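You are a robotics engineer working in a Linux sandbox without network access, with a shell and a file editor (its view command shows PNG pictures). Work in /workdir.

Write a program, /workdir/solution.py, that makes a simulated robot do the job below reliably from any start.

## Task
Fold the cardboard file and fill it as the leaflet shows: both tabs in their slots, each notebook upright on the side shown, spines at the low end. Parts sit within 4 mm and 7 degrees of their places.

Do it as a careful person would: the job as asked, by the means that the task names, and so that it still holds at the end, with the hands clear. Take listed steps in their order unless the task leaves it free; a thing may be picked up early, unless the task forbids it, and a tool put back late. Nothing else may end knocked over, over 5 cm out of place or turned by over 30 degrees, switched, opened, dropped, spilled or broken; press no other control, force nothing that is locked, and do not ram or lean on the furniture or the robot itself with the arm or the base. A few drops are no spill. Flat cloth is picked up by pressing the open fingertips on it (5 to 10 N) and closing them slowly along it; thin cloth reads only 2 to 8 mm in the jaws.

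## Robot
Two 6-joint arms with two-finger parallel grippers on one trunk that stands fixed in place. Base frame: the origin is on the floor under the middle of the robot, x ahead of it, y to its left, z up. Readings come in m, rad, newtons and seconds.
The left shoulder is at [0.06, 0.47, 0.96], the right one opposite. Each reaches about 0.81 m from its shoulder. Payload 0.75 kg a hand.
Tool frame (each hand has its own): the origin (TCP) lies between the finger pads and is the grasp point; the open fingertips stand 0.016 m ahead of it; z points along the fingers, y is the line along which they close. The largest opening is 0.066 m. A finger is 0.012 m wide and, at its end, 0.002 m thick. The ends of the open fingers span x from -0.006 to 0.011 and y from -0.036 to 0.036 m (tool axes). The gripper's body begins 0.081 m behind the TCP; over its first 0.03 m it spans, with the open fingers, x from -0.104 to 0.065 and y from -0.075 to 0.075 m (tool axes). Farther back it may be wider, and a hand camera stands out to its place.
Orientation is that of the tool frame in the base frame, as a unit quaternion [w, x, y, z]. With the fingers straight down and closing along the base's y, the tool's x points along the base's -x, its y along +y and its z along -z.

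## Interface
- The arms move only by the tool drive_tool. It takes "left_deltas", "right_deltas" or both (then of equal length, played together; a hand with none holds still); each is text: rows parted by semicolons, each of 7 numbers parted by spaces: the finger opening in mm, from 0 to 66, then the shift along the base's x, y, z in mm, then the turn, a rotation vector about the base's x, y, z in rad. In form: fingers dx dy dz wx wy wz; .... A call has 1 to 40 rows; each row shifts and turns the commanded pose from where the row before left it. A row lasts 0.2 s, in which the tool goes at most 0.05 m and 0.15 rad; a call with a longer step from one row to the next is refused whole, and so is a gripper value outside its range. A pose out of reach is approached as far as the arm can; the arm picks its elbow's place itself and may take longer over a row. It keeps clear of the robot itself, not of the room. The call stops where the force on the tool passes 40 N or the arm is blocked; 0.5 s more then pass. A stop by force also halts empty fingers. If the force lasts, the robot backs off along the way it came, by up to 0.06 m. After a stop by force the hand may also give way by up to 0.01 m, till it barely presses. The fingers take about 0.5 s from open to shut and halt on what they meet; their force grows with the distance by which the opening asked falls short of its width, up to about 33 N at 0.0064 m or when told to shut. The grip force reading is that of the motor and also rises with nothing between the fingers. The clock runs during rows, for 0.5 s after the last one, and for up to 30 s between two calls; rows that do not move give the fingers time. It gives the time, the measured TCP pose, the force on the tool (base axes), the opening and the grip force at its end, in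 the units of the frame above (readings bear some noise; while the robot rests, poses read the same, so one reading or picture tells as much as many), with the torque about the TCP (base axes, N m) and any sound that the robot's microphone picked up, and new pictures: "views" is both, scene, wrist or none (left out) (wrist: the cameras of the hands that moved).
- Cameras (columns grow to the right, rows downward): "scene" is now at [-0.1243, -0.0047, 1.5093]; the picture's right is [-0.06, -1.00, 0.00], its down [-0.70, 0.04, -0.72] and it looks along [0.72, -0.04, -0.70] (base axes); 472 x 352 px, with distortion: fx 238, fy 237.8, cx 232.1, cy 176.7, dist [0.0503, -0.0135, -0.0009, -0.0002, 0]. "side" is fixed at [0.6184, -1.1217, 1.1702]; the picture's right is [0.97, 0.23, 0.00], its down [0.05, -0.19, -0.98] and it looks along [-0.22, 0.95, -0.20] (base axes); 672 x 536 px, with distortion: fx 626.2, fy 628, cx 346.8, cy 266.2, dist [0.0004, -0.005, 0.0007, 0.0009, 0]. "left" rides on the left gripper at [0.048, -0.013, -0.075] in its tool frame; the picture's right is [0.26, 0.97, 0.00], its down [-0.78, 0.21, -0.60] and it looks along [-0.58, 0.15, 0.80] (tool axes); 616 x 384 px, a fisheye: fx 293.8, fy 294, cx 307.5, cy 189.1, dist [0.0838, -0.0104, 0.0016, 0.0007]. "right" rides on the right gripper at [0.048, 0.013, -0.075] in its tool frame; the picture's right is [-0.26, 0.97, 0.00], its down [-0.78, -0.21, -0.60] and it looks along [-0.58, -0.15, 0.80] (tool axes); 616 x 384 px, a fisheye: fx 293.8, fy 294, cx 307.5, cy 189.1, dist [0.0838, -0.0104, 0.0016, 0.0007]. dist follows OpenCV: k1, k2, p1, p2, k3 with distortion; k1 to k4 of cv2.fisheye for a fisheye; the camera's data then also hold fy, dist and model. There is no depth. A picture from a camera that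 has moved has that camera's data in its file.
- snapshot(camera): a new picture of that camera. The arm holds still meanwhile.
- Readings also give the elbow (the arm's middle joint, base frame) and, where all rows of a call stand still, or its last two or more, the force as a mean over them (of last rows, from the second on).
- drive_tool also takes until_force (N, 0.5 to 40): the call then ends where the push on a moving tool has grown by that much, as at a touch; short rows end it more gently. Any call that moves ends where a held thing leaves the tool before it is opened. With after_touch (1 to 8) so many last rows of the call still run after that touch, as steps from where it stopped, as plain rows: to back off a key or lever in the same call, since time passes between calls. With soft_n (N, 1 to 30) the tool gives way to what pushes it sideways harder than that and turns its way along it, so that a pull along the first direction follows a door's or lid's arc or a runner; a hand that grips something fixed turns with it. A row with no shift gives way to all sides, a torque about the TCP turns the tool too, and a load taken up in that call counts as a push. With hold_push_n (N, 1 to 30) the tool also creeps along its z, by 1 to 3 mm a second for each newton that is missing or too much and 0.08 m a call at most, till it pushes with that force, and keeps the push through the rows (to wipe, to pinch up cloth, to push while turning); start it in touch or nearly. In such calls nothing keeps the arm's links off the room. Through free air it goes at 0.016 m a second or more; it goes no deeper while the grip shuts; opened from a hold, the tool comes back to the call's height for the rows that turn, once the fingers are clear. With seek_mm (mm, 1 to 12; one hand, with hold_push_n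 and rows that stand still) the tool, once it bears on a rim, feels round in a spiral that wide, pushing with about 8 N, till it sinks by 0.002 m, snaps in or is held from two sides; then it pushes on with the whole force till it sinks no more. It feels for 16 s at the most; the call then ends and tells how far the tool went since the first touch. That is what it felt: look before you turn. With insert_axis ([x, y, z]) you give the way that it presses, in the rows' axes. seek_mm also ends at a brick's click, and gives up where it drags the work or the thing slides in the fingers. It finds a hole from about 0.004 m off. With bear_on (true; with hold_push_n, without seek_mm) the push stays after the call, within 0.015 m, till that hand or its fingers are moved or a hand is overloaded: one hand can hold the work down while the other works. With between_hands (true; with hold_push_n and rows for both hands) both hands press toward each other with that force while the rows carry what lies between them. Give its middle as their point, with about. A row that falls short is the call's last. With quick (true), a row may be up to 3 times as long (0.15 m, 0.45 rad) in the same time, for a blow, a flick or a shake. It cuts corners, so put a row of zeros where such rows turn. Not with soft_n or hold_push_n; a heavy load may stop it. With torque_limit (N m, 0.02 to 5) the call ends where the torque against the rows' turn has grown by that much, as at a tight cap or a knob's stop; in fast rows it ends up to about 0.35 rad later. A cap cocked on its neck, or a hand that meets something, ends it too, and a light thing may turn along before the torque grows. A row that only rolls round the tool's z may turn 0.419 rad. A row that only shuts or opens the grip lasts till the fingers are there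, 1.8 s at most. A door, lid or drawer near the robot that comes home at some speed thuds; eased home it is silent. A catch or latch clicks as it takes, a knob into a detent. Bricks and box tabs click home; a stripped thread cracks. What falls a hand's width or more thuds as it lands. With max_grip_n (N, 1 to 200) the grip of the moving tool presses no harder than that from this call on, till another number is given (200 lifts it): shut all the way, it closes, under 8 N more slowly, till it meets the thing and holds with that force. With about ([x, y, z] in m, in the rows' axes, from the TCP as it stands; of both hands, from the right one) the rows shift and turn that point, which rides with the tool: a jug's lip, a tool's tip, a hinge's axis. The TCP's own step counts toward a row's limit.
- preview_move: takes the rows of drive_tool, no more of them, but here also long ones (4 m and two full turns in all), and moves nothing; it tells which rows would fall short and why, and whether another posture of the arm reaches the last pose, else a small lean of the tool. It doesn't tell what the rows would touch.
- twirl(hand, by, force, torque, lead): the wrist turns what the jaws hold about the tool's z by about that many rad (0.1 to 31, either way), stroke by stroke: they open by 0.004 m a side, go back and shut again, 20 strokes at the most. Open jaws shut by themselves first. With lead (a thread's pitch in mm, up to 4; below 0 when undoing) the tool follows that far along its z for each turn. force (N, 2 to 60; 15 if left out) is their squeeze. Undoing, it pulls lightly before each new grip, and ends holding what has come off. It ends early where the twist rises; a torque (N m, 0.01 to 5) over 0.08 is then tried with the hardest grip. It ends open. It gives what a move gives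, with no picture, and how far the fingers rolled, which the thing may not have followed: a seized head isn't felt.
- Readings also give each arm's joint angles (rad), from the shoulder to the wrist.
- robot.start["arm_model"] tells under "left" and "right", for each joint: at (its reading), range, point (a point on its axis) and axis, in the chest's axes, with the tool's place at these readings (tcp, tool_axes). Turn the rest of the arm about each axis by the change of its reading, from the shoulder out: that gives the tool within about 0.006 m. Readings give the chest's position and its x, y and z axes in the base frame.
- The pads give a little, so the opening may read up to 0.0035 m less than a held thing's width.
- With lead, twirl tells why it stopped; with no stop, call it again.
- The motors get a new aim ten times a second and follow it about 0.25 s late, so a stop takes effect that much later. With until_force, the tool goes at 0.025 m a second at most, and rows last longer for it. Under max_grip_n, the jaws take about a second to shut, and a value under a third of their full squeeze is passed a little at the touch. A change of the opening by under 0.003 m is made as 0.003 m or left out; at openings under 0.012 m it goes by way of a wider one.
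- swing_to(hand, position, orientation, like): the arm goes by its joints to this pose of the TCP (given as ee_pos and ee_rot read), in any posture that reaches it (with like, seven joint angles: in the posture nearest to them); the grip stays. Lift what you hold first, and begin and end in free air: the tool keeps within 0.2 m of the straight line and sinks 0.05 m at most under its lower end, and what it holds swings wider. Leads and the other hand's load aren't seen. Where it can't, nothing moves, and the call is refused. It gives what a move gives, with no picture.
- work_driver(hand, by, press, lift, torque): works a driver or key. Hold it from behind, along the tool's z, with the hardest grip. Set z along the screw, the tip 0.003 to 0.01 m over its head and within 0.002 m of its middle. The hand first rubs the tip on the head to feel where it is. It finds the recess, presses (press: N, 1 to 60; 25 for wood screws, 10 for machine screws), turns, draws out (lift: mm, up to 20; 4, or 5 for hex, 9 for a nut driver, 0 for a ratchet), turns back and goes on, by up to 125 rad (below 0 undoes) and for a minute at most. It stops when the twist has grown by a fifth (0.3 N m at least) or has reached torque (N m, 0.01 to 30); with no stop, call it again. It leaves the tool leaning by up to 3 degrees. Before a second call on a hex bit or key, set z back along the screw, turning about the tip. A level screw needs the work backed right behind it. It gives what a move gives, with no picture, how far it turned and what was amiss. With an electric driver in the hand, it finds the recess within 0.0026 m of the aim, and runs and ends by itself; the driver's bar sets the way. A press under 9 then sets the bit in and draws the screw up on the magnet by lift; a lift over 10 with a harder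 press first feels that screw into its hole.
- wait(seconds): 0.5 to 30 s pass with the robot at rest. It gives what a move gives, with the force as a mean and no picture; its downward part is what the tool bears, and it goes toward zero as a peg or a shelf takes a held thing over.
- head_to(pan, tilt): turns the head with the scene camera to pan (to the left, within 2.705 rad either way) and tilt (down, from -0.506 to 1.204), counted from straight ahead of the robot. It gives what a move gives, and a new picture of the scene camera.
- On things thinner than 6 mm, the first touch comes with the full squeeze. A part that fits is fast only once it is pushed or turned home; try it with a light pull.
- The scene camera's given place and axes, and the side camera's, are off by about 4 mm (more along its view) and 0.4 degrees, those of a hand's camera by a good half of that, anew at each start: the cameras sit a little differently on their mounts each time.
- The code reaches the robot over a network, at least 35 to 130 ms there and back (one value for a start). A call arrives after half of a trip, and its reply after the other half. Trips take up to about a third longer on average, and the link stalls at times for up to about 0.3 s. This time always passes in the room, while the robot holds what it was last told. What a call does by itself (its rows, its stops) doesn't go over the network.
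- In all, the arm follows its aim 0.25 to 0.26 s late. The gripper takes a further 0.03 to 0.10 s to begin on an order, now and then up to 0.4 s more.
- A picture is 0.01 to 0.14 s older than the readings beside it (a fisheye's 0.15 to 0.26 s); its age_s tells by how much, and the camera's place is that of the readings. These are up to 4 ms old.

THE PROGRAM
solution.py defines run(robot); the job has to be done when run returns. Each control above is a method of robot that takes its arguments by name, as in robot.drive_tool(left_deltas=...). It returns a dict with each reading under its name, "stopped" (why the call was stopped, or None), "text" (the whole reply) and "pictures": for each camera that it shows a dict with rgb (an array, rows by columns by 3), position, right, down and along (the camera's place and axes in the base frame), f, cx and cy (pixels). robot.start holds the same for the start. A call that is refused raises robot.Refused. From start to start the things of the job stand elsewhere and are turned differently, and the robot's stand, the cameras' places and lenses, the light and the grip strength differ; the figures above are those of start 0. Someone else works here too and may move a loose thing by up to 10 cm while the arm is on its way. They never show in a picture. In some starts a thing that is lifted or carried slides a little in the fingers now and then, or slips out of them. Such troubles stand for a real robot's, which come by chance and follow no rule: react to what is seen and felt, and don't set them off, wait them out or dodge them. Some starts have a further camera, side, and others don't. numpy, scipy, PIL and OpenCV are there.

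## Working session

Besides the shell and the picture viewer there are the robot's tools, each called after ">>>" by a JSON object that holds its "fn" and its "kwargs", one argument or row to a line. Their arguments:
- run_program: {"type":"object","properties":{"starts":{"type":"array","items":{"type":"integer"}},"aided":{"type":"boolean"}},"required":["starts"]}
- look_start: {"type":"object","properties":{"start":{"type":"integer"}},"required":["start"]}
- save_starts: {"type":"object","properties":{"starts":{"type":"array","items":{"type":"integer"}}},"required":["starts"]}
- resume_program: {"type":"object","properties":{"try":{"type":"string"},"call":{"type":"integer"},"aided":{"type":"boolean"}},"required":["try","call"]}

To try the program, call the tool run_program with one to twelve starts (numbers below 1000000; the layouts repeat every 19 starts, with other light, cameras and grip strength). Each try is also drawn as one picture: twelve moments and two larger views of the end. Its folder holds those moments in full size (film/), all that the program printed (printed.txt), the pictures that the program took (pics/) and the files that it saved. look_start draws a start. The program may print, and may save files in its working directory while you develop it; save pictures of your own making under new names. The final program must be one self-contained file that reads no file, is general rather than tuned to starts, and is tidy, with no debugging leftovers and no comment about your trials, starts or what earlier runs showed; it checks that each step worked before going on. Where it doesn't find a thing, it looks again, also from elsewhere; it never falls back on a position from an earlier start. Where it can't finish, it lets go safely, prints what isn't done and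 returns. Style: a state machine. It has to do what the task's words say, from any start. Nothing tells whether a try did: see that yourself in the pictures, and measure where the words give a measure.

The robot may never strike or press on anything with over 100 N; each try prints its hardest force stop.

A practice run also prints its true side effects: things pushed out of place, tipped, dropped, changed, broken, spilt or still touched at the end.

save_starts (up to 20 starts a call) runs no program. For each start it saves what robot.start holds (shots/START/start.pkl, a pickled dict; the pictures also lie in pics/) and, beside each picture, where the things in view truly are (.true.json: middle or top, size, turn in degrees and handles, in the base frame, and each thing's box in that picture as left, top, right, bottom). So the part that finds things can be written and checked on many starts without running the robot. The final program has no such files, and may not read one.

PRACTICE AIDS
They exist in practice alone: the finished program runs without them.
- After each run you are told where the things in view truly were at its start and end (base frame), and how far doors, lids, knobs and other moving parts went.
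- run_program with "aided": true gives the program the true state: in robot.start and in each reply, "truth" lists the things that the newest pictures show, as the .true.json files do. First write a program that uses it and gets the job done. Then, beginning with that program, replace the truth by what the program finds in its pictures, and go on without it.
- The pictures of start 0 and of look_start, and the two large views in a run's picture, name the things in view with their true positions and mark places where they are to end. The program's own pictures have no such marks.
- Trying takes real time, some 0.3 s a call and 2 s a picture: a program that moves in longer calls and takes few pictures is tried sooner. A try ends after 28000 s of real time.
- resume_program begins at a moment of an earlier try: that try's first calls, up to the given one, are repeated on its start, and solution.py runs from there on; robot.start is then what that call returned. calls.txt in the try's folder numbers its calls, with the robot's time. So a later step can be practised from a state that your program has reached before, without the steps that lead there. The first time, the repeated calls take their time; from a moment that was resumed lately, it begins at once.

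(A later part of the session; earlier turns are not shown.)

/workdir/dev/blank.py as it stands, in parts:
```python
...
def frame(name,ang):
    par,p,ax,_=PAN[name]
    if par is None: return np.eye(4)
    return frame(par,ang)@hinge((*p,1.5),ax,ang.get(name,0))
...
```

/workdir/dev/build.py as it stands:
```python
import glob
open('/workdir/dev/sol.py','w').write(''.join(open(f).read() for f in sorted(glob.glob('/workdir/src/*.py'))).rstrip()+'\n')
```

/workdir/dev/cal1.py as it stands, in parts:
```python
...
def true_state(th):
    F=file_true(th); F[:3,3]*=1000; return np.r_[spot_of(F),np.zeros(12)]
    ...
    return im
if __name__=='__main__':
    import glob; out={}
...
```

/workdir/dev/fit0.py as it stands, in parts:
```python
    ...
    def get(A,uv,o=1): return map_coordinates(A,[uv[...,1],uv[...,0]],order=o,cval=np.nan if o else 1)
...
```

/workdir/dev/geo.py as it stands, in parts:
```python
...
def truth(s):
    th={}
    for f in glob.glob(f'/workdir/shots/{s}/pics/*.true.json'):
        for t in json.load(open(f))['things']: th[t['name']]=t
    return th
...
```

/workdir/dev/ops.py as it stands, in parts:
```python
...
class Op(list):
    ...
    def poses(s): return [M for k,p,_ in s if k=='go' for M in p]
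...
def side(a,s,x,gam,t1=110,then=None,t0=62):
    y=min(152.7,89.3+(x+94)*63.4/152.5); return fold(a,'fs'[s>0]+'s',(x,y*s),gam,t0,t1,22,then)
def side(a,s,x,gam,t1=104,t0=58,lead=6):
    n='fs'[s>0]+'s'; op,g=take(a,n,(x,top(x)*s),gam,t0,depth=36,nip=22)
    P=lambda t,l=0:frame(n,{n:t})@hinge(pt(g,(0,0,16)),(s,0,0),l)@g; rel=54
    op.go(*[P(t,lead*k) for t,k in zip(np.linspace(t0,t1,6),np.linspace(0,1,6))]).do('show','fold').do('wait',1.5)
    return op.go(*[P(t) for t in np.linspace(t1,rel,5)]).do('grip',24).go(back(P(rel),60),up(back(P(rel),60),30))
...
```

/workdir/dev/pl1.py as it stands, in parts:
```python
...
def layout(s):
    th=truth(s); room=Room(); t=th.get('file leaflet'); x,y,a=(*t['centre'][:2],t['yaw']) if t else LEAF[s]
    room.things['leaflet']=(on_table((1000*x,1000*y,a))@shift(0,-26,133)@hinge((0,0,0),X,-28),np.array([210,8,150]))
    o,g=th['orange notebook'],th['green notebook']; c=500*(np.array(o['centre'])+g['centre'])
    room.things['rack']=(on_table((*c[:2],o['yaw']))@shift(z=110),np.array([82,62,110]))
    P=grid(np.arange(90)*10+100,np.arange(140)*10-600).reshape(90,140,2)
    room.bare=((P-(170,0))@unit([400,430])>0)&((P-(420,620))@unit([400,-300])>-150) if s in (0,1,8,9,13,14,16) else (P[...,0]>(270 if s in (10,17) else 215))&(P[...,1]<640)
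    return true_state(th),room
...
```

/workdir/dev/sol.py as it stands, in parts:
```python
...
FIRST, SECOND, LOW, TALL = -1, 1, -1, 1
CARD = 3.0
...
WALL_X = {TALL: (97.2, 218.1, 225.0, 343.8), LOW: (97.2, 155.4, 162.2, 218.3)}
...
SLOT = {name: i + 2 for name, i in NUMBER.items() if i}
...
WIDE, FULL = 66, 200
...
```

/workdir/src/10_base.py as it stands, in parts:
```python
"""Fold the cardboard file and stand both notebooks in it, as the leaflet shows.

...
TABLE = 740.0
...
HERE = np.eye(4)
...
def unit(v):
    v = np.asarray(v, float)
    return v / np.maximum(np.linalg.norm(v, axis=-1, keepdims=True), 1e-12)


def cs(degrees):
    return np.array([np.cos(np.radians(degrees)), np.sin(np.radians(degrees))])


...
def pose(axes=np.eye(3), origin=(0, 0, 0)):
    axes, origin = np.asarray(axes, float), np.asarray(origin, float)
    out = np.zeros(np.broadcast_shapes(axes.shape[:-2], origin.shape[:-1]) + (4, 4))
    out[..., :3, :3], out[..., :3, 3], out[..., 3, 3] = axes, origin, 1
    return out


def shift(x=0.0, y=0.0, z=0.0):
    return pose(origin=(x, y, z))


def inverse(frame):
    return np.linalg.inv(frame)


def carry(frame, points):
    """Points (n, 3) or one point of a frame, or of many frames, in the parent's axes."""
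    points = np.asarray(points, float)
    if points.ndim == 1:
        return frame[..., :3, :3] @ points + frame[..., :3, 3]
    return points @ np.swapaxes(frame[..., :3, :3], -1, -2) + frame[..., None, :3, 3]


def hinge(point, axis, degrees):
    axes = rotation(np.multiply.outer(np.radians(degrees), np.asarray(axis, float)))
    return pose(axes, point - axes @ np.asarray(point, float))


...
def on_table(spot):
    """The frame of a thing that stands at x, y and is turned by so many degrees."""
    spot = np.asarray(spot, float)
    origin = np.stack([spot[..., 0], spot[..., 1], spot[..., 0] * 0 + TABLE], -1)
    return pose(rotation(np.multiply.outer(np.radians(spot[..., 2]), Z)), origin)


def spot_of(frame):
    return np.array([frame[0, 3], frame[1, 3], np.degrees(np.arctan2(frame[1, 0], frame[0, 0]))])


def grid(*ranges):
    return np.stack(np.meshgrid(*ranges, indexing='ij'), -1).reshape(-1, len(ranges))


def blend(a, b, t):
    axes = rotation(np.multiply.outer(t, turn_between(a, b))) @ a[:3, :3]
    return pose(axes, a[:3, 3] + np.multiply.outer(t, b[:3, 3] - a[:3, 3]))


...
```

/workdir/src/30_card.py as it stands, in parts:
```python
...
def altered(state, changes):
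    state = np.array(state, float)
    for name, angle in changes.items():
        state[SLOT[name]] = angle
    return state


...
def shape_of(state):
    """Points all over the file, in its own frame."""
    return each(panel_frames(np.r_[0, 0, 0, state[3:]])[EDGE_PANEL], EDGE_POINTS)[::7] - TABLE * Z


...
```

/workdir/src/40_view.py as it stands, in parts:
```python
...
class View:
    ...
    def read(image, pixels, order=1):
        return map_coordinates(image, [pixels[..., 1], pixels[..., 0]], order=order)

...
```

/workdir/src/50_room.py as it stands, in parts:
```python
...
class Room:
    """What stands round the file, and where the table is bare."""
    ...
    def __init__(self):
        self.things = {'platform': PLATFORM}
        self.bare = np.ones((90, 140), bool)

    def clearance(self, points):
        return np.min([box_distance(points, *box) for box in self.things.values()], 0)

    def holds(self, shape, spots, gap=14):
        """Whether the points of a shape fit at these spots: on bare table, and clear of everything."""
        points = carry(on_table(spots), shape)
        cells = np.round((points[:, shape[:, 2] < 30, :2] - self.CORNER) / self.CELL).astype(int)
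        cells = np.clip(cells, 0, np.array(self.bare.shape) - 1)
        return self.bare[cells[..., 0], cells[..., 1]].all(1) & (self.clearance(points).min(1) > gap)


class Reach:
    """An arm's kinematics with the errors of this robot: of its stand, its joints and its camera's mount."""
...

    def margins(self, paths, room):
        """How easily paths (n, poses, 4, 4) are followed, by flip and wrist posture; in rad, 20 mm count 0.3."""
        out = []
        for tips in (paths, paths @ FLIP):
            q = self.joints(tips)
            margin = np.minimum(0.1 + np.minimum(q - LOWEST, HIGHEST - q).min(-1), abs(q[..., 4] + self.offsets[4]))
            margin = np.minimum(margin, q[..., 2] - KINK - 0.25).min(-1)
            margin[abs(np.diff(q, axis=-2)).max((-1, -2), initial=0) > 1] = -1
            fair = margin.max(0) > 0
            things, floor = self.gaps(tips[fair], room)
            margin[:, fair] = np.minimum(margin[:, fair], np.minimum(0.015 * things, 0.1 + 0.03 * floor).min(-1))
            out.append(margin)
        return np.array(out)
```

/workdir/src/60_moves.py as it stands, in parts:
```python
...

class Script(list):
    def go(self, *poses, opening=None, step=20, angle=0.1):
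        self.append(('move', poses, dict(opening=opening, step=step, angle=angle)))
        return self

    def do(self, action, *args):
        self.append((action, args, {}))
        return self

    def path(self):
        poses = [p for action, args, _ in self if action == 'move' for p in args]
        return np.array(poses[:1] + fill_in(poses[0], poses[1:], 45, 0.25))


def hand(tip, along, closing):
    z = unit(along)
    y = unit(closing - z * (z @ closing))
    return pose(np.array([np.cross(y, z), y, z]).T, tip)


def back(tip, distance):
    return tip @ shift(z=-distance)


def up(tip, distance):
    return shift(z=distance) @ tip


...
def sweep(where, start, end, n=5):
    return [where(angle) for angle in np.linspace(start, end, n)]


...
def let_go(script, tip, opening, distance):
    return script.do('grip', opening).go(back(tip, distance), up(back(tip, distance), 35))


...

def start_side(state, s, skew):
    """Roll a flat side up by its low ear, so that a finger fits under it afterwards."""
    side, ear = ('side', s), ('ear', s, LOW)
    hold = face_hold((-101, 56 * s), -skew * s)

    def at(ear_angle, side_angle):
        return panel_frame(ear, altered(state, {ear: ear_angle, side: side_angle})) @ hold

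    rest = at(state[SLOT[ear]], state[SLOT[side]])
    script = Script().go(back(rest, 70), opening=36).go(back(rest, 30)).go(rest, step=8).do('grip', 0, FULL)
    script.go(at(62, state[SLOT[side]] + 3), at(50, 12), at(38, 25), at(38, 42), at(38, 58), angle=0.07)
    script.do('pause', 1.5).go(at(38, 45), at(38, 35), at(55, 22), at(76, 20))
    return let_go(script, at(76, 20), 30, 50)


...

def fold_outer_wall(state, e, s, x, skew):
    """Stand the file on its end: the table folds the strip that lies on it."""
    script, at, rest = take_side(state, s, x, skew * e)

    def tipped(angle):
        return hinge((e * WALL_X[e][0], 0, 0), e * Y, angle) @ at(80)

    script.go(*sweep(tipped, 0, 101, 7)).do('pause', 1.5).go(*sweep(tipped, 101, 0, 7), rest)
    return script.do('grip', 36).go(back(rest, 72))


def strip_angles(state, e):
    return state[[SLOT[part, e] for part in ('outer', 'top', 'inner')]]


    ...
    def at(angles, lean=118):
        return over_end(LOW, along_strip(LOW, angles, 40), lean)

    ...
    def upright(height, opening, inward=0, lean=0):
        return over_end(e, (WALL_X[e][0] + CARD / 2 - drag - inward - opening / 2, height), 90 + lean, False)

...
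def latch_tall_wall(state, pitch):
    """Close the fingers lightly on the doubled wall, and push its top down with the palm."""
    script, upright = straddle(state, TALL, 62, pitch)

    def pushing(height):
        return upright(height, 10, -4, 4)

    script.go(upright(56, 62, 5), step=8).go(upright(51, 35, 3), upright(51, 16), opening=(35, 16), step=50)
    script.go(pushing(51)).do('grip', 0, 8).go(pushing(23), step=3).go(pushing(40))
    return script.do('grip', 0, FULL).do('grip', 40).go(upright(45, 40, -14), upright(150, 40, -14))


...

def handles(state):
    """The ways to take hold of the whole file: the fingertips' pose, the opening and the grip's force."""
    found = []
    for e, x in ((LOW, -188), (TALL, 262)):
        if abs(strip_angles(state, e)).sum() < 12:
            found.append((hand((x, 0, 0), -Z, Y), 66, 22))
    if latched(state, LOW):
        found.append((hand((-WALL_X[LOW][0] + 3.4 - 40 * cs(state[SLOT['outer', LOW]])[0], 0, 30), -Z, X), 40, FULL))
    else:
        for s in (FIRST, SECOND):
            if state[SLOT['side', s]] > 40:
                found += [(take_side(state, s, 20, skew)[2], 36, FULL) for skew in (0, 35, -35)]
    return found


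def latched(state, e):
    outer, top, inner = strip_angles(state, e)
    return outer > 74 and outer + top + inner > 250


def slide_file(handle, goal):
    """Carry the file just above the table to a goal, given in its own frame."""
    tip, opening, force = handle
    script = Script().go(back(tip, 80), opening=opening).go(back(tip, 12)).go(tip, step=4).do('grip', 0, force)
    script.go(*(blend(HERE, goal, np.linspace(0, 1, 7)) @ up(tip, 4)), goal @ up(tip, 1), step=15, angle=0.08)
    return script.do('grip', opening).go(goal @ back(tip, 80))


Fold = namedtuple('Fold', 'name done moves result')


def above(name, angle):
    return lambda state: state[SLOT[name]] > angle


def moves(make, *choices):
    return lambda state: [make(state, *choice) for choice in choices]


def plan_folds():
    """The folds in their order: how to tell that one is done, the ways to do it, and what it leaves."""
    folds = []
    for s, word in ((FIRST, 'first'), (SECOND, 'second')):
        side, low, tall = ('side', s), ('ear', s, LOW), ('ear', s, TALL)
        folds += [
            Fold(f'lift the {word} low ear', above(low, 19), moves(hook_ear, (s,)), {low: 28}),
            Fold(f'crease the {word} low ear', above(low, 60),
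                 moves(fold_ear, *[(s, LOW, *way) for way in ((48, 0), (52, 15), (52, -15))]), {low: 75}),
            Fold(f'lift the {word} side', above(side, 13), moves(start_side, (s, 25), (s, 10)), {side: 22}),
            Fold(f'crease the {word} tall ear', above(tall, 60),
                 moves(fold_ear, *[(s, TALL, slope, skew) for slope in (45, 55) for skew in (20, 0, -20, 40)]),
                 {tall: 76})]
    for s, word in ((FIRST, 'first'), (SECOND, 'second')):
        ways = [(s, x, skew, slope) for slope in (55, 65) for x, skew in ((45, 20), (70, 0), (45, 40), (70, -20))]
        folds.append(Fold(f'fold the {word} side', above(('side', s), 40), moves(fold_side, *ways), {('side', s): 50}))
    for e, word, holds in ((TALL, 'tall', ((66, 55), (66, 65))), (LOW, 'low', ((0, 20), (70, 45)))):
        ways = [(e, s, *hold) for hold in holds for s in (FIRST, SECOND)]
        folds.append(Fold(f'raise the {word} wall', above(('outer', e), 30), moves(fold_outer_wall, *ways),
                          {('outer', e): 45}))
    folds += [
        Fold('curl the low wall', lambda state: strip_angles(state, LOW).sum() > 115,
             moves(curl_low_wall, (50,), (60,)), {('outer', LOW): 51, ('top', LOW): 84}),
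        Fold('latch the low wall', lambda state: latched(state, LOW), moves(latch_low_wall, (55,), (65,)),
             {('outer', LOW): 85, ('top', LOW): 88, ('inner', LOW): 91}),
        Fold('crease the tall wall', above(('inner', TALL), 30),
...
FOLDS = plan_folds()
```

```bash
cd /workdir; python3 - <<'E'
p='src/60_moves.py'; s=open(p).read()
s=s.replace('''class Script(list):
''','''class Script(list):
    """Actions of an arm; carried holds the frames that the whole file passes through meanwhile."""

    carried = (HERE,)

''')
s=s.replace('''def start_side(state, s, skew):''','''def start_side(state, s, skew, roll):''')
s=s.replace('''at(38, 25), at(38, 42), at(38, 58), angle=0.07)
    script.do('pause', 1.5).go(at(38, 45), at(38, 35), at(55, 22), at(76, 20))
    return let_go(script, at(76, 20), 30, 50)''','''at(38, 25), at(38, roll), angle=0.07)
    script.do('pause', 1.5).go(at(38, 0.6 * roll), at(55, 0.38 * roll), at(76, 0.35 * roll))
    return let_go(script, at(76, 0.35 * roll), 30, 50)''')
s=s.replace('''above(side, 13), moves(start_side, (s, 25), (s, 10)), {side: 22}),''','''above(side, 11),
                 moves(start_side, *[(s, skew, roll) for roll in (58, 46) for skew in (25, 10, 40)]), {side: 22}),''')
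s=s.replace('''    def tipped(angle):
        return hinge((e * WALL_X[e][0], 0, 0), e * Y, angle) @ at(80)

    script.go(*sweep(tipped, 0, 101, 7)).do('pause', 1.5).go(*sweep(tipped, 101, 0, 7), rest)
''','''    script.carried = hinge((e * WALL_X[e][0], 0, 0), e * Y, np.linspace(0, 101, 7))
    tipped = script.carried @ at(80)
    script.go(*tipped).do('pause', 1.5).go(*tipped[::-1], rest)
''').replace('''skew * e)

    script.carried''','''skew * e)
    script.carried''')
s=s.replace('''    script.go(upright(56, 62, 5), step=8)''','''    script.carried = (HERE, shift(-60))
    script.go(upright(56, 62, 5), step=8)''')
s=s.replace('''    script.go(*(blend(HERE, goal, np.linspace(0, 1, 7)) @ up(tip, 4)), goal @ up(tip, 1), step=15, angle=0.08)
''','''    script.carried = blend(HERE, goal, np.linspace(0, 1, 7))
    script.go(*script.carried @ up(tip, 4), goal @ up(tip, 1), step=15, angle=0.08)
''')
s=s.replace('''    return np.array(poses[:1] + fill_in''','''    return np.array(poses[:1] + fill_in''')
open(p,'w').write(s)
E
cat > src/65_books.py <<'E'

# ---------------------------------------------------------- the notebooks
# A notebook's frame: the origin under its middle, x from the spine to the fore-edge.

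Book = namedtuple('Book', 'name size place depth')
BOOKS = (Book('orange', np.array([150, 22, 185]), shift(0, -14, CARD), 30),
         Book('green', np.array([155, 24, 210]), shift(0, 14, CARD), 21))
RACK_FLOOR, RACK = 10, np.array([164, 124, 70])
# Where along the top the fingertips hold it, how far they lean, and how far it is drawn back as it is lifted.
BOOK_GRIPS = [(x, lean, draw) for x, lean in ((0, 0), (3, 15), (5, 30), (-5, 45), (-20, 60), (-25, 75), (-30, 88))
              for draw in (0, 70)]


def standing(frame, size):
    return frame @ shift(z=size[2] / 2), size / 2


def corners_of(size):
    return grid((-0.5, 0, 0.5), (-0.5, 0.5), (0, 1)) * size


def book_hold(book, x, lean):
    depth = book.depth if lean < 70 else book.depth - 5
    return hand((x, 0, book.size[2] - depth), (cs(lean)[1], 0, -cs(lean)[0]), Y)


def book_route(frame, places, draw):
    """A notebook's frames from where it stands, out of the rack and across to each place: (places, 12, 4, 4)."""
    out = frame @ np.array([HERE, shift(z=8), shift(-draw, 0, 72), shift(-1.5 * draw, 0, 135)])
    start, height = spot_of(out[-1]), out[-1, 2, 3] - TABLE
    way = spot_of(places) - start
    way[:, 2] = (way[:, 2] + 180) % 360 - 180
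    across = on_table(start + way[:, None] * np.linspace(1 / 6, 1, 6)[:, None]) @ shift(z=height)
    down = places[:, None] @ np.array([shift(z=70), HERE])
    return np.concatenate([np.broadcast_to(out, (len(places), 4, 4, 4)), across, down], 1)
E
python3 - <<'E'
p='/workdir/src/10_base.py'; s=open(p).read()
s=s.replace('''    return np.array([frame[0, 3], frame[1, 3], np.degrees(np.arctan2(frame[1, 0], frame[0, 0]))])''','''    return np.stack([frame[..., 0, 3], frame[..., 1, 3], np.degrees(np.arctan2(frame[..., 1, 0], frame[..., 0, 0]))], -1)''')
open(p,'w').write(s)
p='/workdir/src/50_room.py'; s=open(p).read()
s=s.replace('''    def clearance(self, points):''','''    def without(self, *names):
        other = copy(self)
        other.things = {name: box for name, box in self.things.items() if name not in names}
        return other

    def clearance(self, points):''')
open(p,'w').write(s)
E
cat > src/70_plan.py <<'E'

# ---------------------------------------------------------------- planning

SPOTS = grid(np.arange(260, 620, 20), np.arange(-140, 480, 20), np.arange(-180, 180, 10))
EASY, BARELY = 0.22, 0.08


class Planner:
    """Tells how easily a step is done with the file at some spot, and where to take the file if it is not."""

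    def __init__(self, room, left, right):
        self.room, self.left, self.right = room, left, right

    def script_ease(self, arm, script, shape, spots):
        ease = arm.reach.margins(on_table(spots)[:, None] @ script.path(), self.room).max((0, 1))
        if len(script.carried) > 1:
            swept = carry(np.array(script.carried[1:]), shape).reshape(-1, 3)
            fair = np.flatnonzero(ease > 0)
            ease[fair[self.room.clearance(carry(on_table(spots[fair]), swept)).min(1) < 6]] = 0
        return ease

    def book_margins(self, book, grip, spots):
        x, lean, draw = grip
        room = self.room.without(book.name)
        routes = book_route(room.books[book.name], on_table(spots) @ book.place, draw)
        margins = self.right.reach.margins(routes @ book_hold(book, x, lean), room, straightest=0.05)
        return margins * (room.clearance(carry(routes[:, 3:9], corners_of(book.size))).min((1, 2)) > 8)

    def ease(self, step, state, spots):
        """The ease of each way to do a step, at each spot."""
        if isinstance(step, Book):
            return np.array([self.book_margins(step, grip, spots).max((0, 1)) for grip in BOOK_GRIPS])
        shape = shape_of(state)
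        return np.array([self.script_ease(self.left, script, shape, spots) for script in step.moves(state)])

    def rank_spots(self, steps, state, spots):
        """A merit for each spot: it must suit the first step, and is the better the more of the next it suits."""
        merit, left = np.zeros(len(spots)), np.arange(len(spots))
        for i, step in enumerate(steps):
            ease = self.ease(step, state, spots[left])
            ease = (np.minimum(ease, 0.4) - 0.005 * np.arange(len(ease))[:, None]).max(0)
            merit[left] += np.where(ease > BARELY / 2, ease + (ease > EASY), 0) * 0.5 ** i
            left = left[ease > BARELY / 2]
            left = left[np.argsort(-merit[left])[:1500]]
            if not len(left):
                break
            if isinstance(step, Fold):
                state = altered(state, step.result)
        return merit

    def slide(self, state, spot):
        """The arm and the script that take the file to a spot, or None."""
        here, shape = on_table(state[:3]), shape_of(state)
        for arm in (self.left, self.right):
            for handle in handles(state):
                script = slide_file(handle, inverse(here) @ on_table(spot))
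                if (self.room.holds(shape, spot_of(here @ script.carried[2:]), gap=4).all()
                        and arm.reach.margins((here @ script.path())[None], self.room).max() > 0.15):
                    return arm, script
        return None

    def relocation(self, steps, state):
        """The best slide that makes the next steps easier, or else one that leads toward it; None to stay."""
        spots = np.vstack([state[:3], SPOTS[self.room.holds(shape_of(state), SPOTS)]])
        merit = self.rank_spots(steps, state, spots)
        worth = merit - 2e-4 * spot_distance(spots, state[:3])
        better = np.flatnonzero(worth > worth[0] + 0.04)
        better = better[np.argsort(-worth[better])]
        if not len(better):
            return None
        nearer = np.argsort(spot_distance(spots, spots[better[0]]))
        nearer = nearer[:np.flatnonzero(nearer == 0)[0]]
        for i in (*better[:20], *better[20:620:6], *nearer[:1200:8]):
            found = self.slide(state, spots[i])
            if found:
                return found
        return None


def spot_distance(spots, spot):
    way = spots - spot
    return np.hypot(np.hypot(way[..., 0], way[..., 1]), 2 * ((way[..., 2] + 180) % 360 - 180))
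E
python3 - <<'E'
p='/workdir/src/50_room.py'; s=open(p).read()
s=s.replace("def margins(self, paths, room):","def margins(self, paths, room, straightest=0.25):").replace("KINK - 0.25)","KINK - straightest)")
s=s.replace('''        self.bare = np.ones((90, 140), bool)
''','''        self.bare = np.ones((90, 140), bool)
        self.books = {}

    def put(self, book, frame):
        self.books[book.name], self.things[book.name] = frame, standing(frame, book.size)
''')
open(p,'w').write(s)
E
python3 dev/build.py
cat > dev/pl2.py <<'E'
from cal1 import *
from geo import truth
LEAF={2:(.68,.27,-91),4:(.66,.2,-89),5:(.715,.017,-100),6:(.7,.26,-88),10:(.79,.25,-97),12:(.72,.22,-88),13:(.68,.38,-50),17:(.74,.26,-89)}
def layout(s,th=None):
    th=th or truth(s); room=Room(); t=th.get('file leaflet'); x,y,a=(*t['centre'][:2],t['yaw']) if t else LEAF[s]
    room.things['leaflet']=(on_table((1000*x,1000*y,a))@shift(0,-26,133)@hinge((0,0,0),X,-28),np.array([210,8,150]))
    for b in BOOKS: t=th[b.name+' notebook']; room.put(b,on_table((*1000*np.array(t['centre'][:2]),t['yaw']))@shift(z=10))
    room.things['rack']=standing(room.books['orange']@shift(0,-36,-10),RACK)
    P=grid(np.arange(90)*10+100,np.arange(140)*10-600).reshape(90,140,2)
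    room.bare=((P-(170,0))@unit([400,430])>0)&((P-(420,620))@unit([400,-300])>-150) if s in (0,1,8,9,13,14,16) else (P[...,0]>(270 if s in (10,17) else 215))&(P[...,1]<640)
    return true_state(th),room
class A:
    def __init__(s,h): s.side=h; s.reach=Reach(h)
if __name__=='__main__':
  for s in map(int,sys.argv[1:]):
    st,room=layout(s); P=Planner(room,A('left'),A('right')); txt='START %d %s:'%(s,st[:3].round()); t=time.time(); steps=FOLDS+list(BOOKS)
    for i,f in enumerate(steps):
        for hop in range(3):
            e=P.ease(f,st,st[None,:3])[:,0]
            if e.max()>EASY: break
            r=P.relocation(steps[i:i+4],st)
            if r is None: break
            st=st.copy(); st[:3]=spot_of(on_table(st[:3])@r[1].carried[-1]); txt+=' >%s%s'%(r[0].side[0],st[:3].round().astype(int))
        k=(np.minimum(e,.3)-.01*np.arange(len(e))).argmax(); txt+=' %d:%d%s'%(i,k,'' if e[k]>EASY else '(%.2f!)'%e[k])
        if isinstance(f,Fold): st=altered(st,f.result)
        else: room.put(f,on_table(st[:3])@f.place)
    print(txt,'%.0fs'%(time.time()-t),flush=True)
E
export OMP_NUM_THREADS=1 OPENBLAS_NUM_THREADS=1; (timeout 560 python3 dev/pl2.py 0 1 2 3 4 5 6 7 8 9 > dev/p1.txt 2>&1 &) ; timeout 560 python3 dev/pl2.py 10 11 12 13 14 15 16 17 18 > dev/p2.txt 2>&1; sleep 15; cat dev/p1.txt dev/p2.txt
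```

```text
START 0 [372. 171. -71.]: 0:0 1:2 >l[440 100 -70] 2:5 >l[320 300 -70] 3:1 4:0 5:0 >l[320 320 -60] 6:3 7:6 >l[340 320 -50] 8:7 >l[300 240 -90] 9:0 >l[340 400 -60] >l[340 400 -60] >l[340 400 -60] 10:1(-0.25!) >l[380 320 -70] 11:2 12:0 13:0 14:4 >l[ 380  240 -170] 15:0 16:1 17:0 18:2 >l[340 140 110] 19:10 20:0(-0.00!) 89s
START 1 [350. 130. -70.]: 0:0 >l[360 140 -80] 1:2 >l[460 100 -70] 2:5 >l[320 220 -80] 3:5 4:0 >r[320 120 -60] 5:1 6:3 >r[320 160 -60] >r[320 240 -70] >r[320 160 -60] 7:6(0.20!) >r[440 120 -70] 8:4 >r[340  40 -50] 9:0 >r[320 320 -90] >l[300 460 -90] 10:3 >l[300 300 -90] 11:1 12:0 13:0 14:0 15:0 16:0 >l[300 260 -20] 17:0 18:3 >l[300 -20 -20] 19:10 20:0(-0.00!) 88s
START 2 [ 435.  309. -102.]: 0:0 1:0 2:0 3:0 >l[ 380  340 -100] 4:0 5:0 6:1 7:4 >l[ 420  440 -120] 8:2 9:7 >l[ 460  400 -100] 10:0 11:2 12:0 13:0 14:2 15:0 16:0 17:1 >l[360 160  20] 18:0 19:10 20:10(0.17!) 36s
START 3 [370. 340. -88.]: 0:0 1:0 >l[ 380  300 -100] 2:0 3:1 >l[340 340 -80] 4:0 5:0 6:1 7:2 >l[380 220 -50] 8:1 >l[300 340 -90] 9:5 >l[300 320 -90] 10:3 11:1 12:0 13:0 14:0 15:0 16:0 >l[360 340 -50] 17:0 18:3 >l[320  20  10] 19:2 20:0(-0.00!) 52s
START 4 [ 415.  301. -108.]: 0:0 1:0 2:0 3:0 >l[ 360  360 -110] 4:0 5:0 6:0 7:0 >l[ 440  440 -120] 8:2 >l[300 380 -90] 9:2 10:1 11:1 12:0 13:0 14:4 15:0 16:0 >l[360 380 -50] 17:0 18:0 >l[320  20  10] 19:2 20:0(-0.00!) 48s
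START 5 [419. 108. -96.]: 0:0 1:0 2:1 >l[ 420  200 -110] 3:0 4:0 5:0 6:1 >l[ 460  460 -130] 7:0 8:0 9:7 10:2 >l[460 380 -90] 11:0 12:0 13:0 14:4 15:2 16:0 17:2 >l[360 160  20] 18:0 19:10 20:10(0.17!) 64s
START 6 [ 438.  364. -109.]: 0:0 1:0 2:0 3:0 >l[ 380  380 -110] 4:0 5:0 6:0 7:0 >l[ 460  460 -130] 8:0 9:7 10:2 >l[460 380 -90] 11:0 12:0 13:0 14:4 15:2 16:0 17:2 >l[460 160  30] 18:0 19:10 20:0(-0.00!) 38s
START 7 [380. 310. -78.]: 0:0 1:0 >l[ 380  340 -100] 2:0 3:1 4:0 5:2 >l[340 400 -90] 6:0 7:0 >l[380 180 -50] 8:4 >l[300 340 -90] 9:4 10:3 11:1 12:0 13:0 14:0 15:0 16:0 >l[360 380 -50] 17:0 18:0 >l[260   0 -90] 19:1 20:1(-0.00!) 52s
START 10 [ 516.  280. -122.]: 0:0 1:1 2:2 3:0 4:0 >l[ 440  360 -100] 5:0 6:1 7:1 8:6 >l[340 400 -90] 9:0 10:1 11:1 12:0 13:0 14:4 15:0 16:0 >l[400 400 -70] 17:0 18:1 >l[320 -20 -90] 19:0 20:0(-0.00!) 58s
START 11 [ 373.  308. -109.]: 0:0 1:0 2:0 3:6 4:0 >l[340 340 -90] 5:0 6:1 7:2 >l[380 340 -60] 8:7 >l[300 380 -90] 9:4 10:1 11:1 12:0 13:0 14:4 15:0 16:0 >l[360 380 -50] 17:0 18:0 >l[260 -20 -90] 19:1 20:0 33s
START 12 [ 368.  283. -107.]: 0:0 1:0 2:0 3:6 4:0 5:0 6:0 7:1 >l[440 420 -70] 8:1 9:6 10:2 11:0 12:0 13:0 14:0 >l[400 420 -80] 15:0 16:0 17:2 18:1 >l[320 -20   0] 19:0 20:0(-0.00!) 53s
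START 13 [403. 194. -73.]: 0:0 1:2 >l[ 360  240 -100] 2:4 3:5 4:0 5:2 6:1 >l[380 380 -60] 7:6 8:7 >l[300 340 -80] 9:0 10:3 >l[360 380 -70] 11:2 12:0 13:0 14:0 15:2 16:0 17:4 >l[360 120  20] 18:0 19:12 20:8(0.14!) 56s
START 14 [361. 247. -67.]: 0:0 >l[380 180 -90] 1:0 >l[400 200 -50] >l[460 140 -10] 2:0 >l[320 240 -70] 3:5 4:0 5:0 >l[320 220 -80] 6:0 >l[320 300 -80] 7:4 >l[380 180 -60] 8:7 9:4 >l[400 260 -20] 10:0(-0.25!) >l[440 100 -90] 11:0 12:1 13:0 >l[ 420  160 -140] 14:2 15:0 16:0 17:1 >l[420 160  80] 18:0 19:11 20:0(-0.00!) 76s
START 15 [360. 370. -85.]: 0:0 1:0 >l[380 400 -90] 2:0 3:0 4:0 5:0 6:0 >l[ 420  300 -120] 7:1 8:2 >l[300 380 -90] 9:0 10:1 11:1 12:0 13:0 14:4 15:0 16:0 >l[360 380 -50] 17:0 18:0 >l[260 -40 -90] 19:0 20:0(0.00!) 50s
START 16 [359. 267. -39.]: 0:0(0.12!) 1:1(-0.89!) 2:2(-0.93!) 3:7(0.12!) 4:0 5:1(0.04!) 6:3(-0.23!) 7:6(-0.04!) 8:0 >r[420 120 -10] 9:4 >l[440 120   0] 10:0(-0.25!) >l[320 300 -80] >l[340 300 -70] 11:1(0.18!) 12:0 13:0 14:4 15:2 16:1 >l[360 180 -50] 17:0 18:0 >l[340 100  10] 19:12 20:0(-0.00!) 88s
START 17 [476. 315. -85.]: 0:0 1:0 2:1 3:0 4:0 5:0 6:1 >l[400 420 -60] 7:6 8:3 9:2 >l[440 400 -90] 10:0 11:0 12:0 13:0 14:4 15:0 16:0 17:2 >l[440 160  30] 18:0 19:10 20:0(-0.00!) 29s
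START 18 [ 414.  311. -118.]: 0:0 1:0 2:0 3:1 >l[ 360  360 -110] 4:0 5:0 6:0 7:0 >l[380 400 -60] 8:7 9:2 >l[440 400 -90] 10:0 11:0 12:0 13:0 14:4 15:0 16:0 17:2 >l[360 160  20] 18:0 19:10 20:10(0.17!) 40s
```

```bash
cd /workdir; python3 - <<'E'
p='src/60_moves.py'; s=open(p).read()
s=s.replace("def fold_outer_wall(state, e, s, x, skew):","def fold_outer_wall(state, e, s, x, skew, slide):")
s=s.replace('''    script.carried = hinge((e * WALL_X[e][0], 0, 0), e * Y, np.linspace(0, 101, 7))
''','''    t = np.linspace(0, 1, 7)
    script.carried = pose(origin=np.outer(t, -e * slide * X)) @ hinge((e * WALL_X[e][0], 0, 0), e * Y, 101 * t)
''')
s=s.replace("ways = [(e, s, *hold) for hold in holds for s in (FIRST, SECOND)]","ways = [(e, s, *hold, slide) for slide in (0, 110, 220) for hold in holds for s in (FIRST, SECOND)]")
a=s.index("def handles(state):"); b=s.index("Fold = namedtuple")
s=s[:a]+'''def latched(state, e):
    outer, top, inner = strip_angles(state, e)
    return outer > 74 and outer + top + inner > 250


def slide_file(state, goal, lean):
    """Slide the file to a goal, given in its own frame: by its low wall, or else with the fingertips on its floor."""
    carried = blend(HERE, goal, np.linspace(0, 1, 7))
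    if latched(state, LOW):
        middle = -WALL_X[LOW][0] + 3.4 - 40 * cs(state[SLOT['outer', LOW]])[0]
        tip = hand((middle, 0, 30), (0, cs(lean)[1], -cs(lean)[0]), X)
        script = Script().go(back(tip, 100), opening=40).go(tip, step=12).do('grip', 0, FULL)
        script.go(*carried @ tip, step=15, angle=0.08).do('grip', 40).go(back(goal @ tip, 100))
    else:
        tip = hand((0, 0, CARD), (0, cs(lean)[1], -cs(lean)[0]), X)
        script = Script().go(up(tip, 70), opening=WIDE).go(up(tip, 10)).go(tip, step=4).do('press', 9)
        script.go(*carried @ tip, step=12, angle=0.07).do('loosen').go(up(goal @ tip, 70))
    script.carried = carried
    return script


'''+s[b:]
open(p,'w').write(s)
p='src/70_plan.py'; s=open(p).read()
a=s.index("        for arm in (self.left, self.right):"); b=s.index("        return None\n\n    def relocation")
s=s[:a]+'''        scripts = [slide_file(state, inverse(here) @ on_table(spot), lean) for lean in (0, 12, -12)]
        if self.room.holds(shape, spot_of(here @ scripts[0].carried[2:]), gap=4).all():
            for arm in (self.left, self.right):
                for script in scripts:
                    if arm.reach.margins((here @ script.path())[None], self.room).max() > 0.15:
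                        return arm, script
'''+s[b:]
s=s.replace("book_route(room.books[book.name], on_table(spots) @ book.place, draw)","book_route(book, room.books[book.name], on_table(spots) @ book.place, draw)")
open(p,'w').write(s)
p='src/65_books.py'; s=open(p).read()
s=s.replace("'name size place depth')","'name size place depth height')").replace("CARD), 30)","CARD), 30, 140)").replace("CARD), 21))","CARD), 21, 205))")
s=s.replace("def book_route(frame,","def book_route(book, frame,")
s=s.replace('''    across = on_table(start + way[:, None] * np.linspace(1 / 6, 1, 6)[:, None]) @ shift(z=height)
''','''    t = np.linspace(1 / 6, 1, 6)[:, None]
    across = on_table(start + way[:, None] * t) @ pose(origin=Z * (height + np.minimum(2 * t, 1) * (book.height - height)))
''')
open(p,'w').write(s)
E
python3 dev/build.py
export OMP_NUM_THREADS=1 OPENBLAS_NUM_THREADS=1; (timeout 560 python3 dev/pl2.py 0 1 3 5 7 8 > dev/p1.txt 2>&1 &) ; timeout 560 python3 dev/pl2.py 9 13 14 15 16 17 > dev/p2.txt 2>&1; sleep 25; cat dev/p1.txt dev/p2.txt
```

```text
START 0 [372. 171. -71.]: 0:0 1:2 >l[440 100 -70] 2:5 >l[320 320 -60] 3:1 4:0 5:0 6:3 7:6 >l[360 160 -50] 8:5 9:4 10:11 >l[ 420   80 -120] 11:8 12:1 13:0 14:4 >l[ 380  200 -170] 15:1 16:1 17:0 18:4 >l[340 140 110] 19:10 20:11(0.17!) 58s
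START 1 [350. 130. -70.]: 0:0 >l[360 140 -80] 1:2 >l[460 100 -70] 2:5 >l[320 220 -80] 3:5 4:0 >l[320 120 -60] 5:1 6:3 >l[360 160 -50] >l[440  60 -10] >l[320 220 -80] 7:0(-0.25!) >l[380 160 -40] 8:0 >l[300 140 -70] 9:0 10:11 >l[ 320  460 -110] 11:7 12:0 13:0 14:2 15:0 16:0 >l[ 320  460 -160] 17:0 18:0 >l[320 120  10] 19:10 20:12(0.09!) 77s
START 3 [370. 340. -88.]: 0:0 1:0 >l[ 380  300 -100] 2:0 3:1 >l[340 340 -80] 4:0 5:0 6:1 7:2 >l[380 220 -50] 8:1 >l[300 340 -90] 9:5 >l[360 420 -60] 10:11 11:10 12:0 13:0 14:0 15:2 16:0 17:2 18:3 >l[460   0   0] 19:10 20:8(0.21!) 45s
START 5 [419. 108. -96.]: 0:0 1:0 2:1 >l[ 420  200 -110] 3:0 4:0 5:0 6:1 >l[ 460  460 -130] 7:0 8:0 9:7 10:4 >l[460 380 -90] 11:0 12:0 13:0 14:4 15:2 16:0 17:2 >l[360 160  20] 18:0 19:10 20:12(0.09!) 82s
START 7 [380. 310. -78.]: 0:0 1:0 >l[ 380  340 -100] 2:0 3:1 4:0 5:2 >l[340 400 -90] 6:0 7:0 >l[380 180 -50] 8:4 >l[340 420 -70] 9:6 10:3 11:2 12:0 13:0 14:0 15:0 16:0 >l[360 420 -50] 17:0 18:0 >l[260   0 -90] 19:1 20:1(-0.00!) 51s
START 9 [349. 270. -73.]: 0:0 1:2 >l[420 180 -90] 2:4 >l[320 360 -60] 3:1 4:0 5:0 6:0 7:6 >l[400 180 -20] 8:4 9:4 >l[320 260 -60] 10:7 >l[380 340 -70] 11:2 12:0 13:0 14:4 15:2 16:1 17:2 >l[360 160  20] 18:0 19:10 20:12(0.09!) 52s
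START 13 [403. 194. -73.]: 0:0 1:2 >l[ 360  240 -100] 2:4 3:5 4:0 5:2 6:1 >l[380 380 -60] 7:6 8:7 >l[300 300 -90] 9:0 10:5 11:1 12:0 13:0 14:0 15:0 16:0 >l[360 260 -50] 17:0 18:0 >l[300 200  90] 19:12 20:8(0.14!) 69s
START 14 [361. 247. -67.]: 0:0 >l[380 180 -90] 1:0 >l[400 200 -50] >l[460 140 -10] 2:0 >l[320 300 -60] 3:5 4:0 5:0 >l[320 220 -80] 6:0 >l[320 300 -80] 7:4 >l[360 180 -50] 8:5 9:4 10:11 >l[ 420  100 -120] 11:8 12:1 13:0 14:4 >l[ 380  240 -160] 15:0 16:1 17:0 18:2 >l[280 200 100] 19:11 20:8 67s
START 15 [360. 370. -85.]: 0:0 1:0 >l[380 400 -90] 2:0 3:0 4:0 5:0 6:0 >l[ 420  300 -120] 7:1 8:2 >l[300 380 -90] 9:0 10:1 11:1 12:0 13:0 14:4 15:0 16:0 >l[360 380 -50] 17:0 18:0 >l[260   0 -90] 19:0 20:1(-0.00!) 52s
START 16 [359. 267. -39.]: >l[340 280 -80] 0:0 1:2 >l[400  80 -70] >l[340 280 -80] >l[400  80 -70] 2:4(0.08!) >l[320 260 -60] 3:5 4:0 5:0 >l[320 160 -70] 6:0 >l[320 300 -70] 7:4 >l[340 300 -50] 8:7 >l[440 120   0] 9:4 10:11 11:9 12:1 13:1 >l[320 200  80] 14:3 15:0 16:0 17:2 >l[420 180  80] 18:0 19:10 20:10(0.17!) 60s
START 17 [476. 315. -85.]: 0:0 1:0 2:1 3:0 4:0 5:0 6:1 >l[400 420 -60] 7:6 8:3 9:2 10:7 11:2 12:0 13:0 14:4 15:2 16:0 17:0 18:1 >l[400 200  40] 19:10 20:10(0.17!) 25s
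```

```bash
cd /workdir; python3 - <<'E'
p='src/65_books.py'; s=open(p).read()
a=s.index("Book = namedtuple"); b=s.index("def standing")
s=s[:a]+'''# Where it ends in the file; how deep it is gripped; how far to the second side of its place it comes in; and
# the gates it may come through: so far behind its place and so high.
Book = namedtuple('Book', 'name size place depth aside gates')
BOOKS = (Book('orange', np.array([150, 22, 185]), shift(0, -14, CARD), 30, 7, ((0, 138),)),
         Book('green', np.array([155, 24, 210]), shift(0, 14, CARD), 21, 12, ((0, 203), (185, 138))))
RACK_FLOOR, RACK = 10, np.array([164, 124, 70])
# Where along its top the fingertips hold it, and how far they lean.
BOOK_GRIPS = ((0, 0), (3, 15), (5, 30), (-5, 45), (-20, 60), (-25, 75), (-30, 88))


def ways_to_load(book):
    return [(grip, gate, draw) for grip in BOOK_GRIPS for gate in book.gates for draw in (0, 70)]


'''+s[b:]
a=s.index("def book_route")
s=s[:a]+'''def book_route(book, frame, places, gate, draw):
    """A notebook's frames on the way to each place: 4 to lift it, drawing it back; 6 across; 3 to lower it."""
    out = frame @ np.array([HERE, shift(z=8), shift(-draw, 0, 72), shift(-1.5 * draw, 0, 138)])
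    start, height = spot_of(out[-1]), out[-1, 2, 3] - TABLE
    way = spot_of(places @ shift(-gate[0], book.aside)) - start
    way[:, 2] = (way[:, 2] + 180) % 360 - 180
    t = np.linspace(1 / 6, 1, 6)[:, None]
    across = on_table(start + way[:, None] * t) @ pose(origin=Z * (height + np.minimum(2 * t, 1) * (gate[1] - height)))
    down = places[:, None] @ np.array([shift(0, book.aside, 135), shift(z=70), HERE])
    return np.concatenate([np.broadcast_to(out, (len(places), 4, 4, 4)), across, down], 1)
'''
open(p,'w').write(s)
p='src/70_plan.py'; s=open(p).read()
a=s.index("    def book_margins"); b=s.index("        shape = shape_of(state)\n        return np.array")
s=s[:a]+'''    def book_margins(self, book, way, spots):
        grip, gate, draw = way
        room = self.room.without(book.name)
        routes = book_route(book, room.books[book.name], on_table(spots) @ book.place, gate, draw)
        margins = self.right.reach.margins(routes @ book_hold(book, *grip), room, straightest=0.05)
        return margins * (room.clearance(carry(routes[:, 3:10], corners_of(book.size))).min((1, 2)) > 8)

    def ease(self, step, state, spots):
        """The ease of each way to do a step, at each spot."""
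        if isinstance(step, Book):
            return np.array([self.book_margins(step, way, spots).max((0, 1)) for way in ways_to_load(step)])
'''+s[b:]
open(p,'w').write(s)
E
cat src/70_plan.py | sed -n 28,62p
```

```text
    def ease(self, step, state, spots):
        """The ease of each way to do a step, at each spot."""
        if isinstance(step, Book):
            return np.array([self.book_margins(step, way, spots).max((0, 1)) for way in ways_to_load(step)])
        shape = shape_of(state)
        return np.array([self.script_ease(self.left, script, shape, spots) for script in step.moves(state)])

    def rank_spots(self, steps, state, spots):
        """A merit for each spot: it must suit the first step, and is the better the more of the next it suits."""
        merit, left = np.zeros(len(spots)), np.arange(len(spots))
        for i, step in enumerate(steps):
            ease = self.ease(step, state, spots[left])
            ease = (np.minimum(ease, 0.4) - 0.005 * np.arange(len(ease))[:, None]).max(0)
            merit[left] += np.where(ease > BARELY / 2, ease + (ease > EASY), 0) * 0.5 ** i
            left = left[ease > BARELY / 2]
            left = left[np.argsort(-merit[left])[:1500]]
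            if not len(left):
                break
            if isinstance(step, Fold):
                state = altered(state, step.result)
        return merit

    def slide(self, state, spot):
        """The arm and the script that take the file to a spot, or None."""
        here, shape = on_table(state[:3]), shape_of(state)
        scripts = [slide_file(state, inverse(here) @ on_table(spot), lean) for lean in (0, 12, -12)]
        if self.room.holds(shape, spot_of(here @ scripts[0].carried[2:]), gap=4).all():
            for arm in (self.left, self.right):
                for script in scripts:
                    if arm.reach.margins((here @ script.path())[None], self.room).max() > 0.15:
                        return arm, script
        return None

    def relocation(self, steps, state):
```

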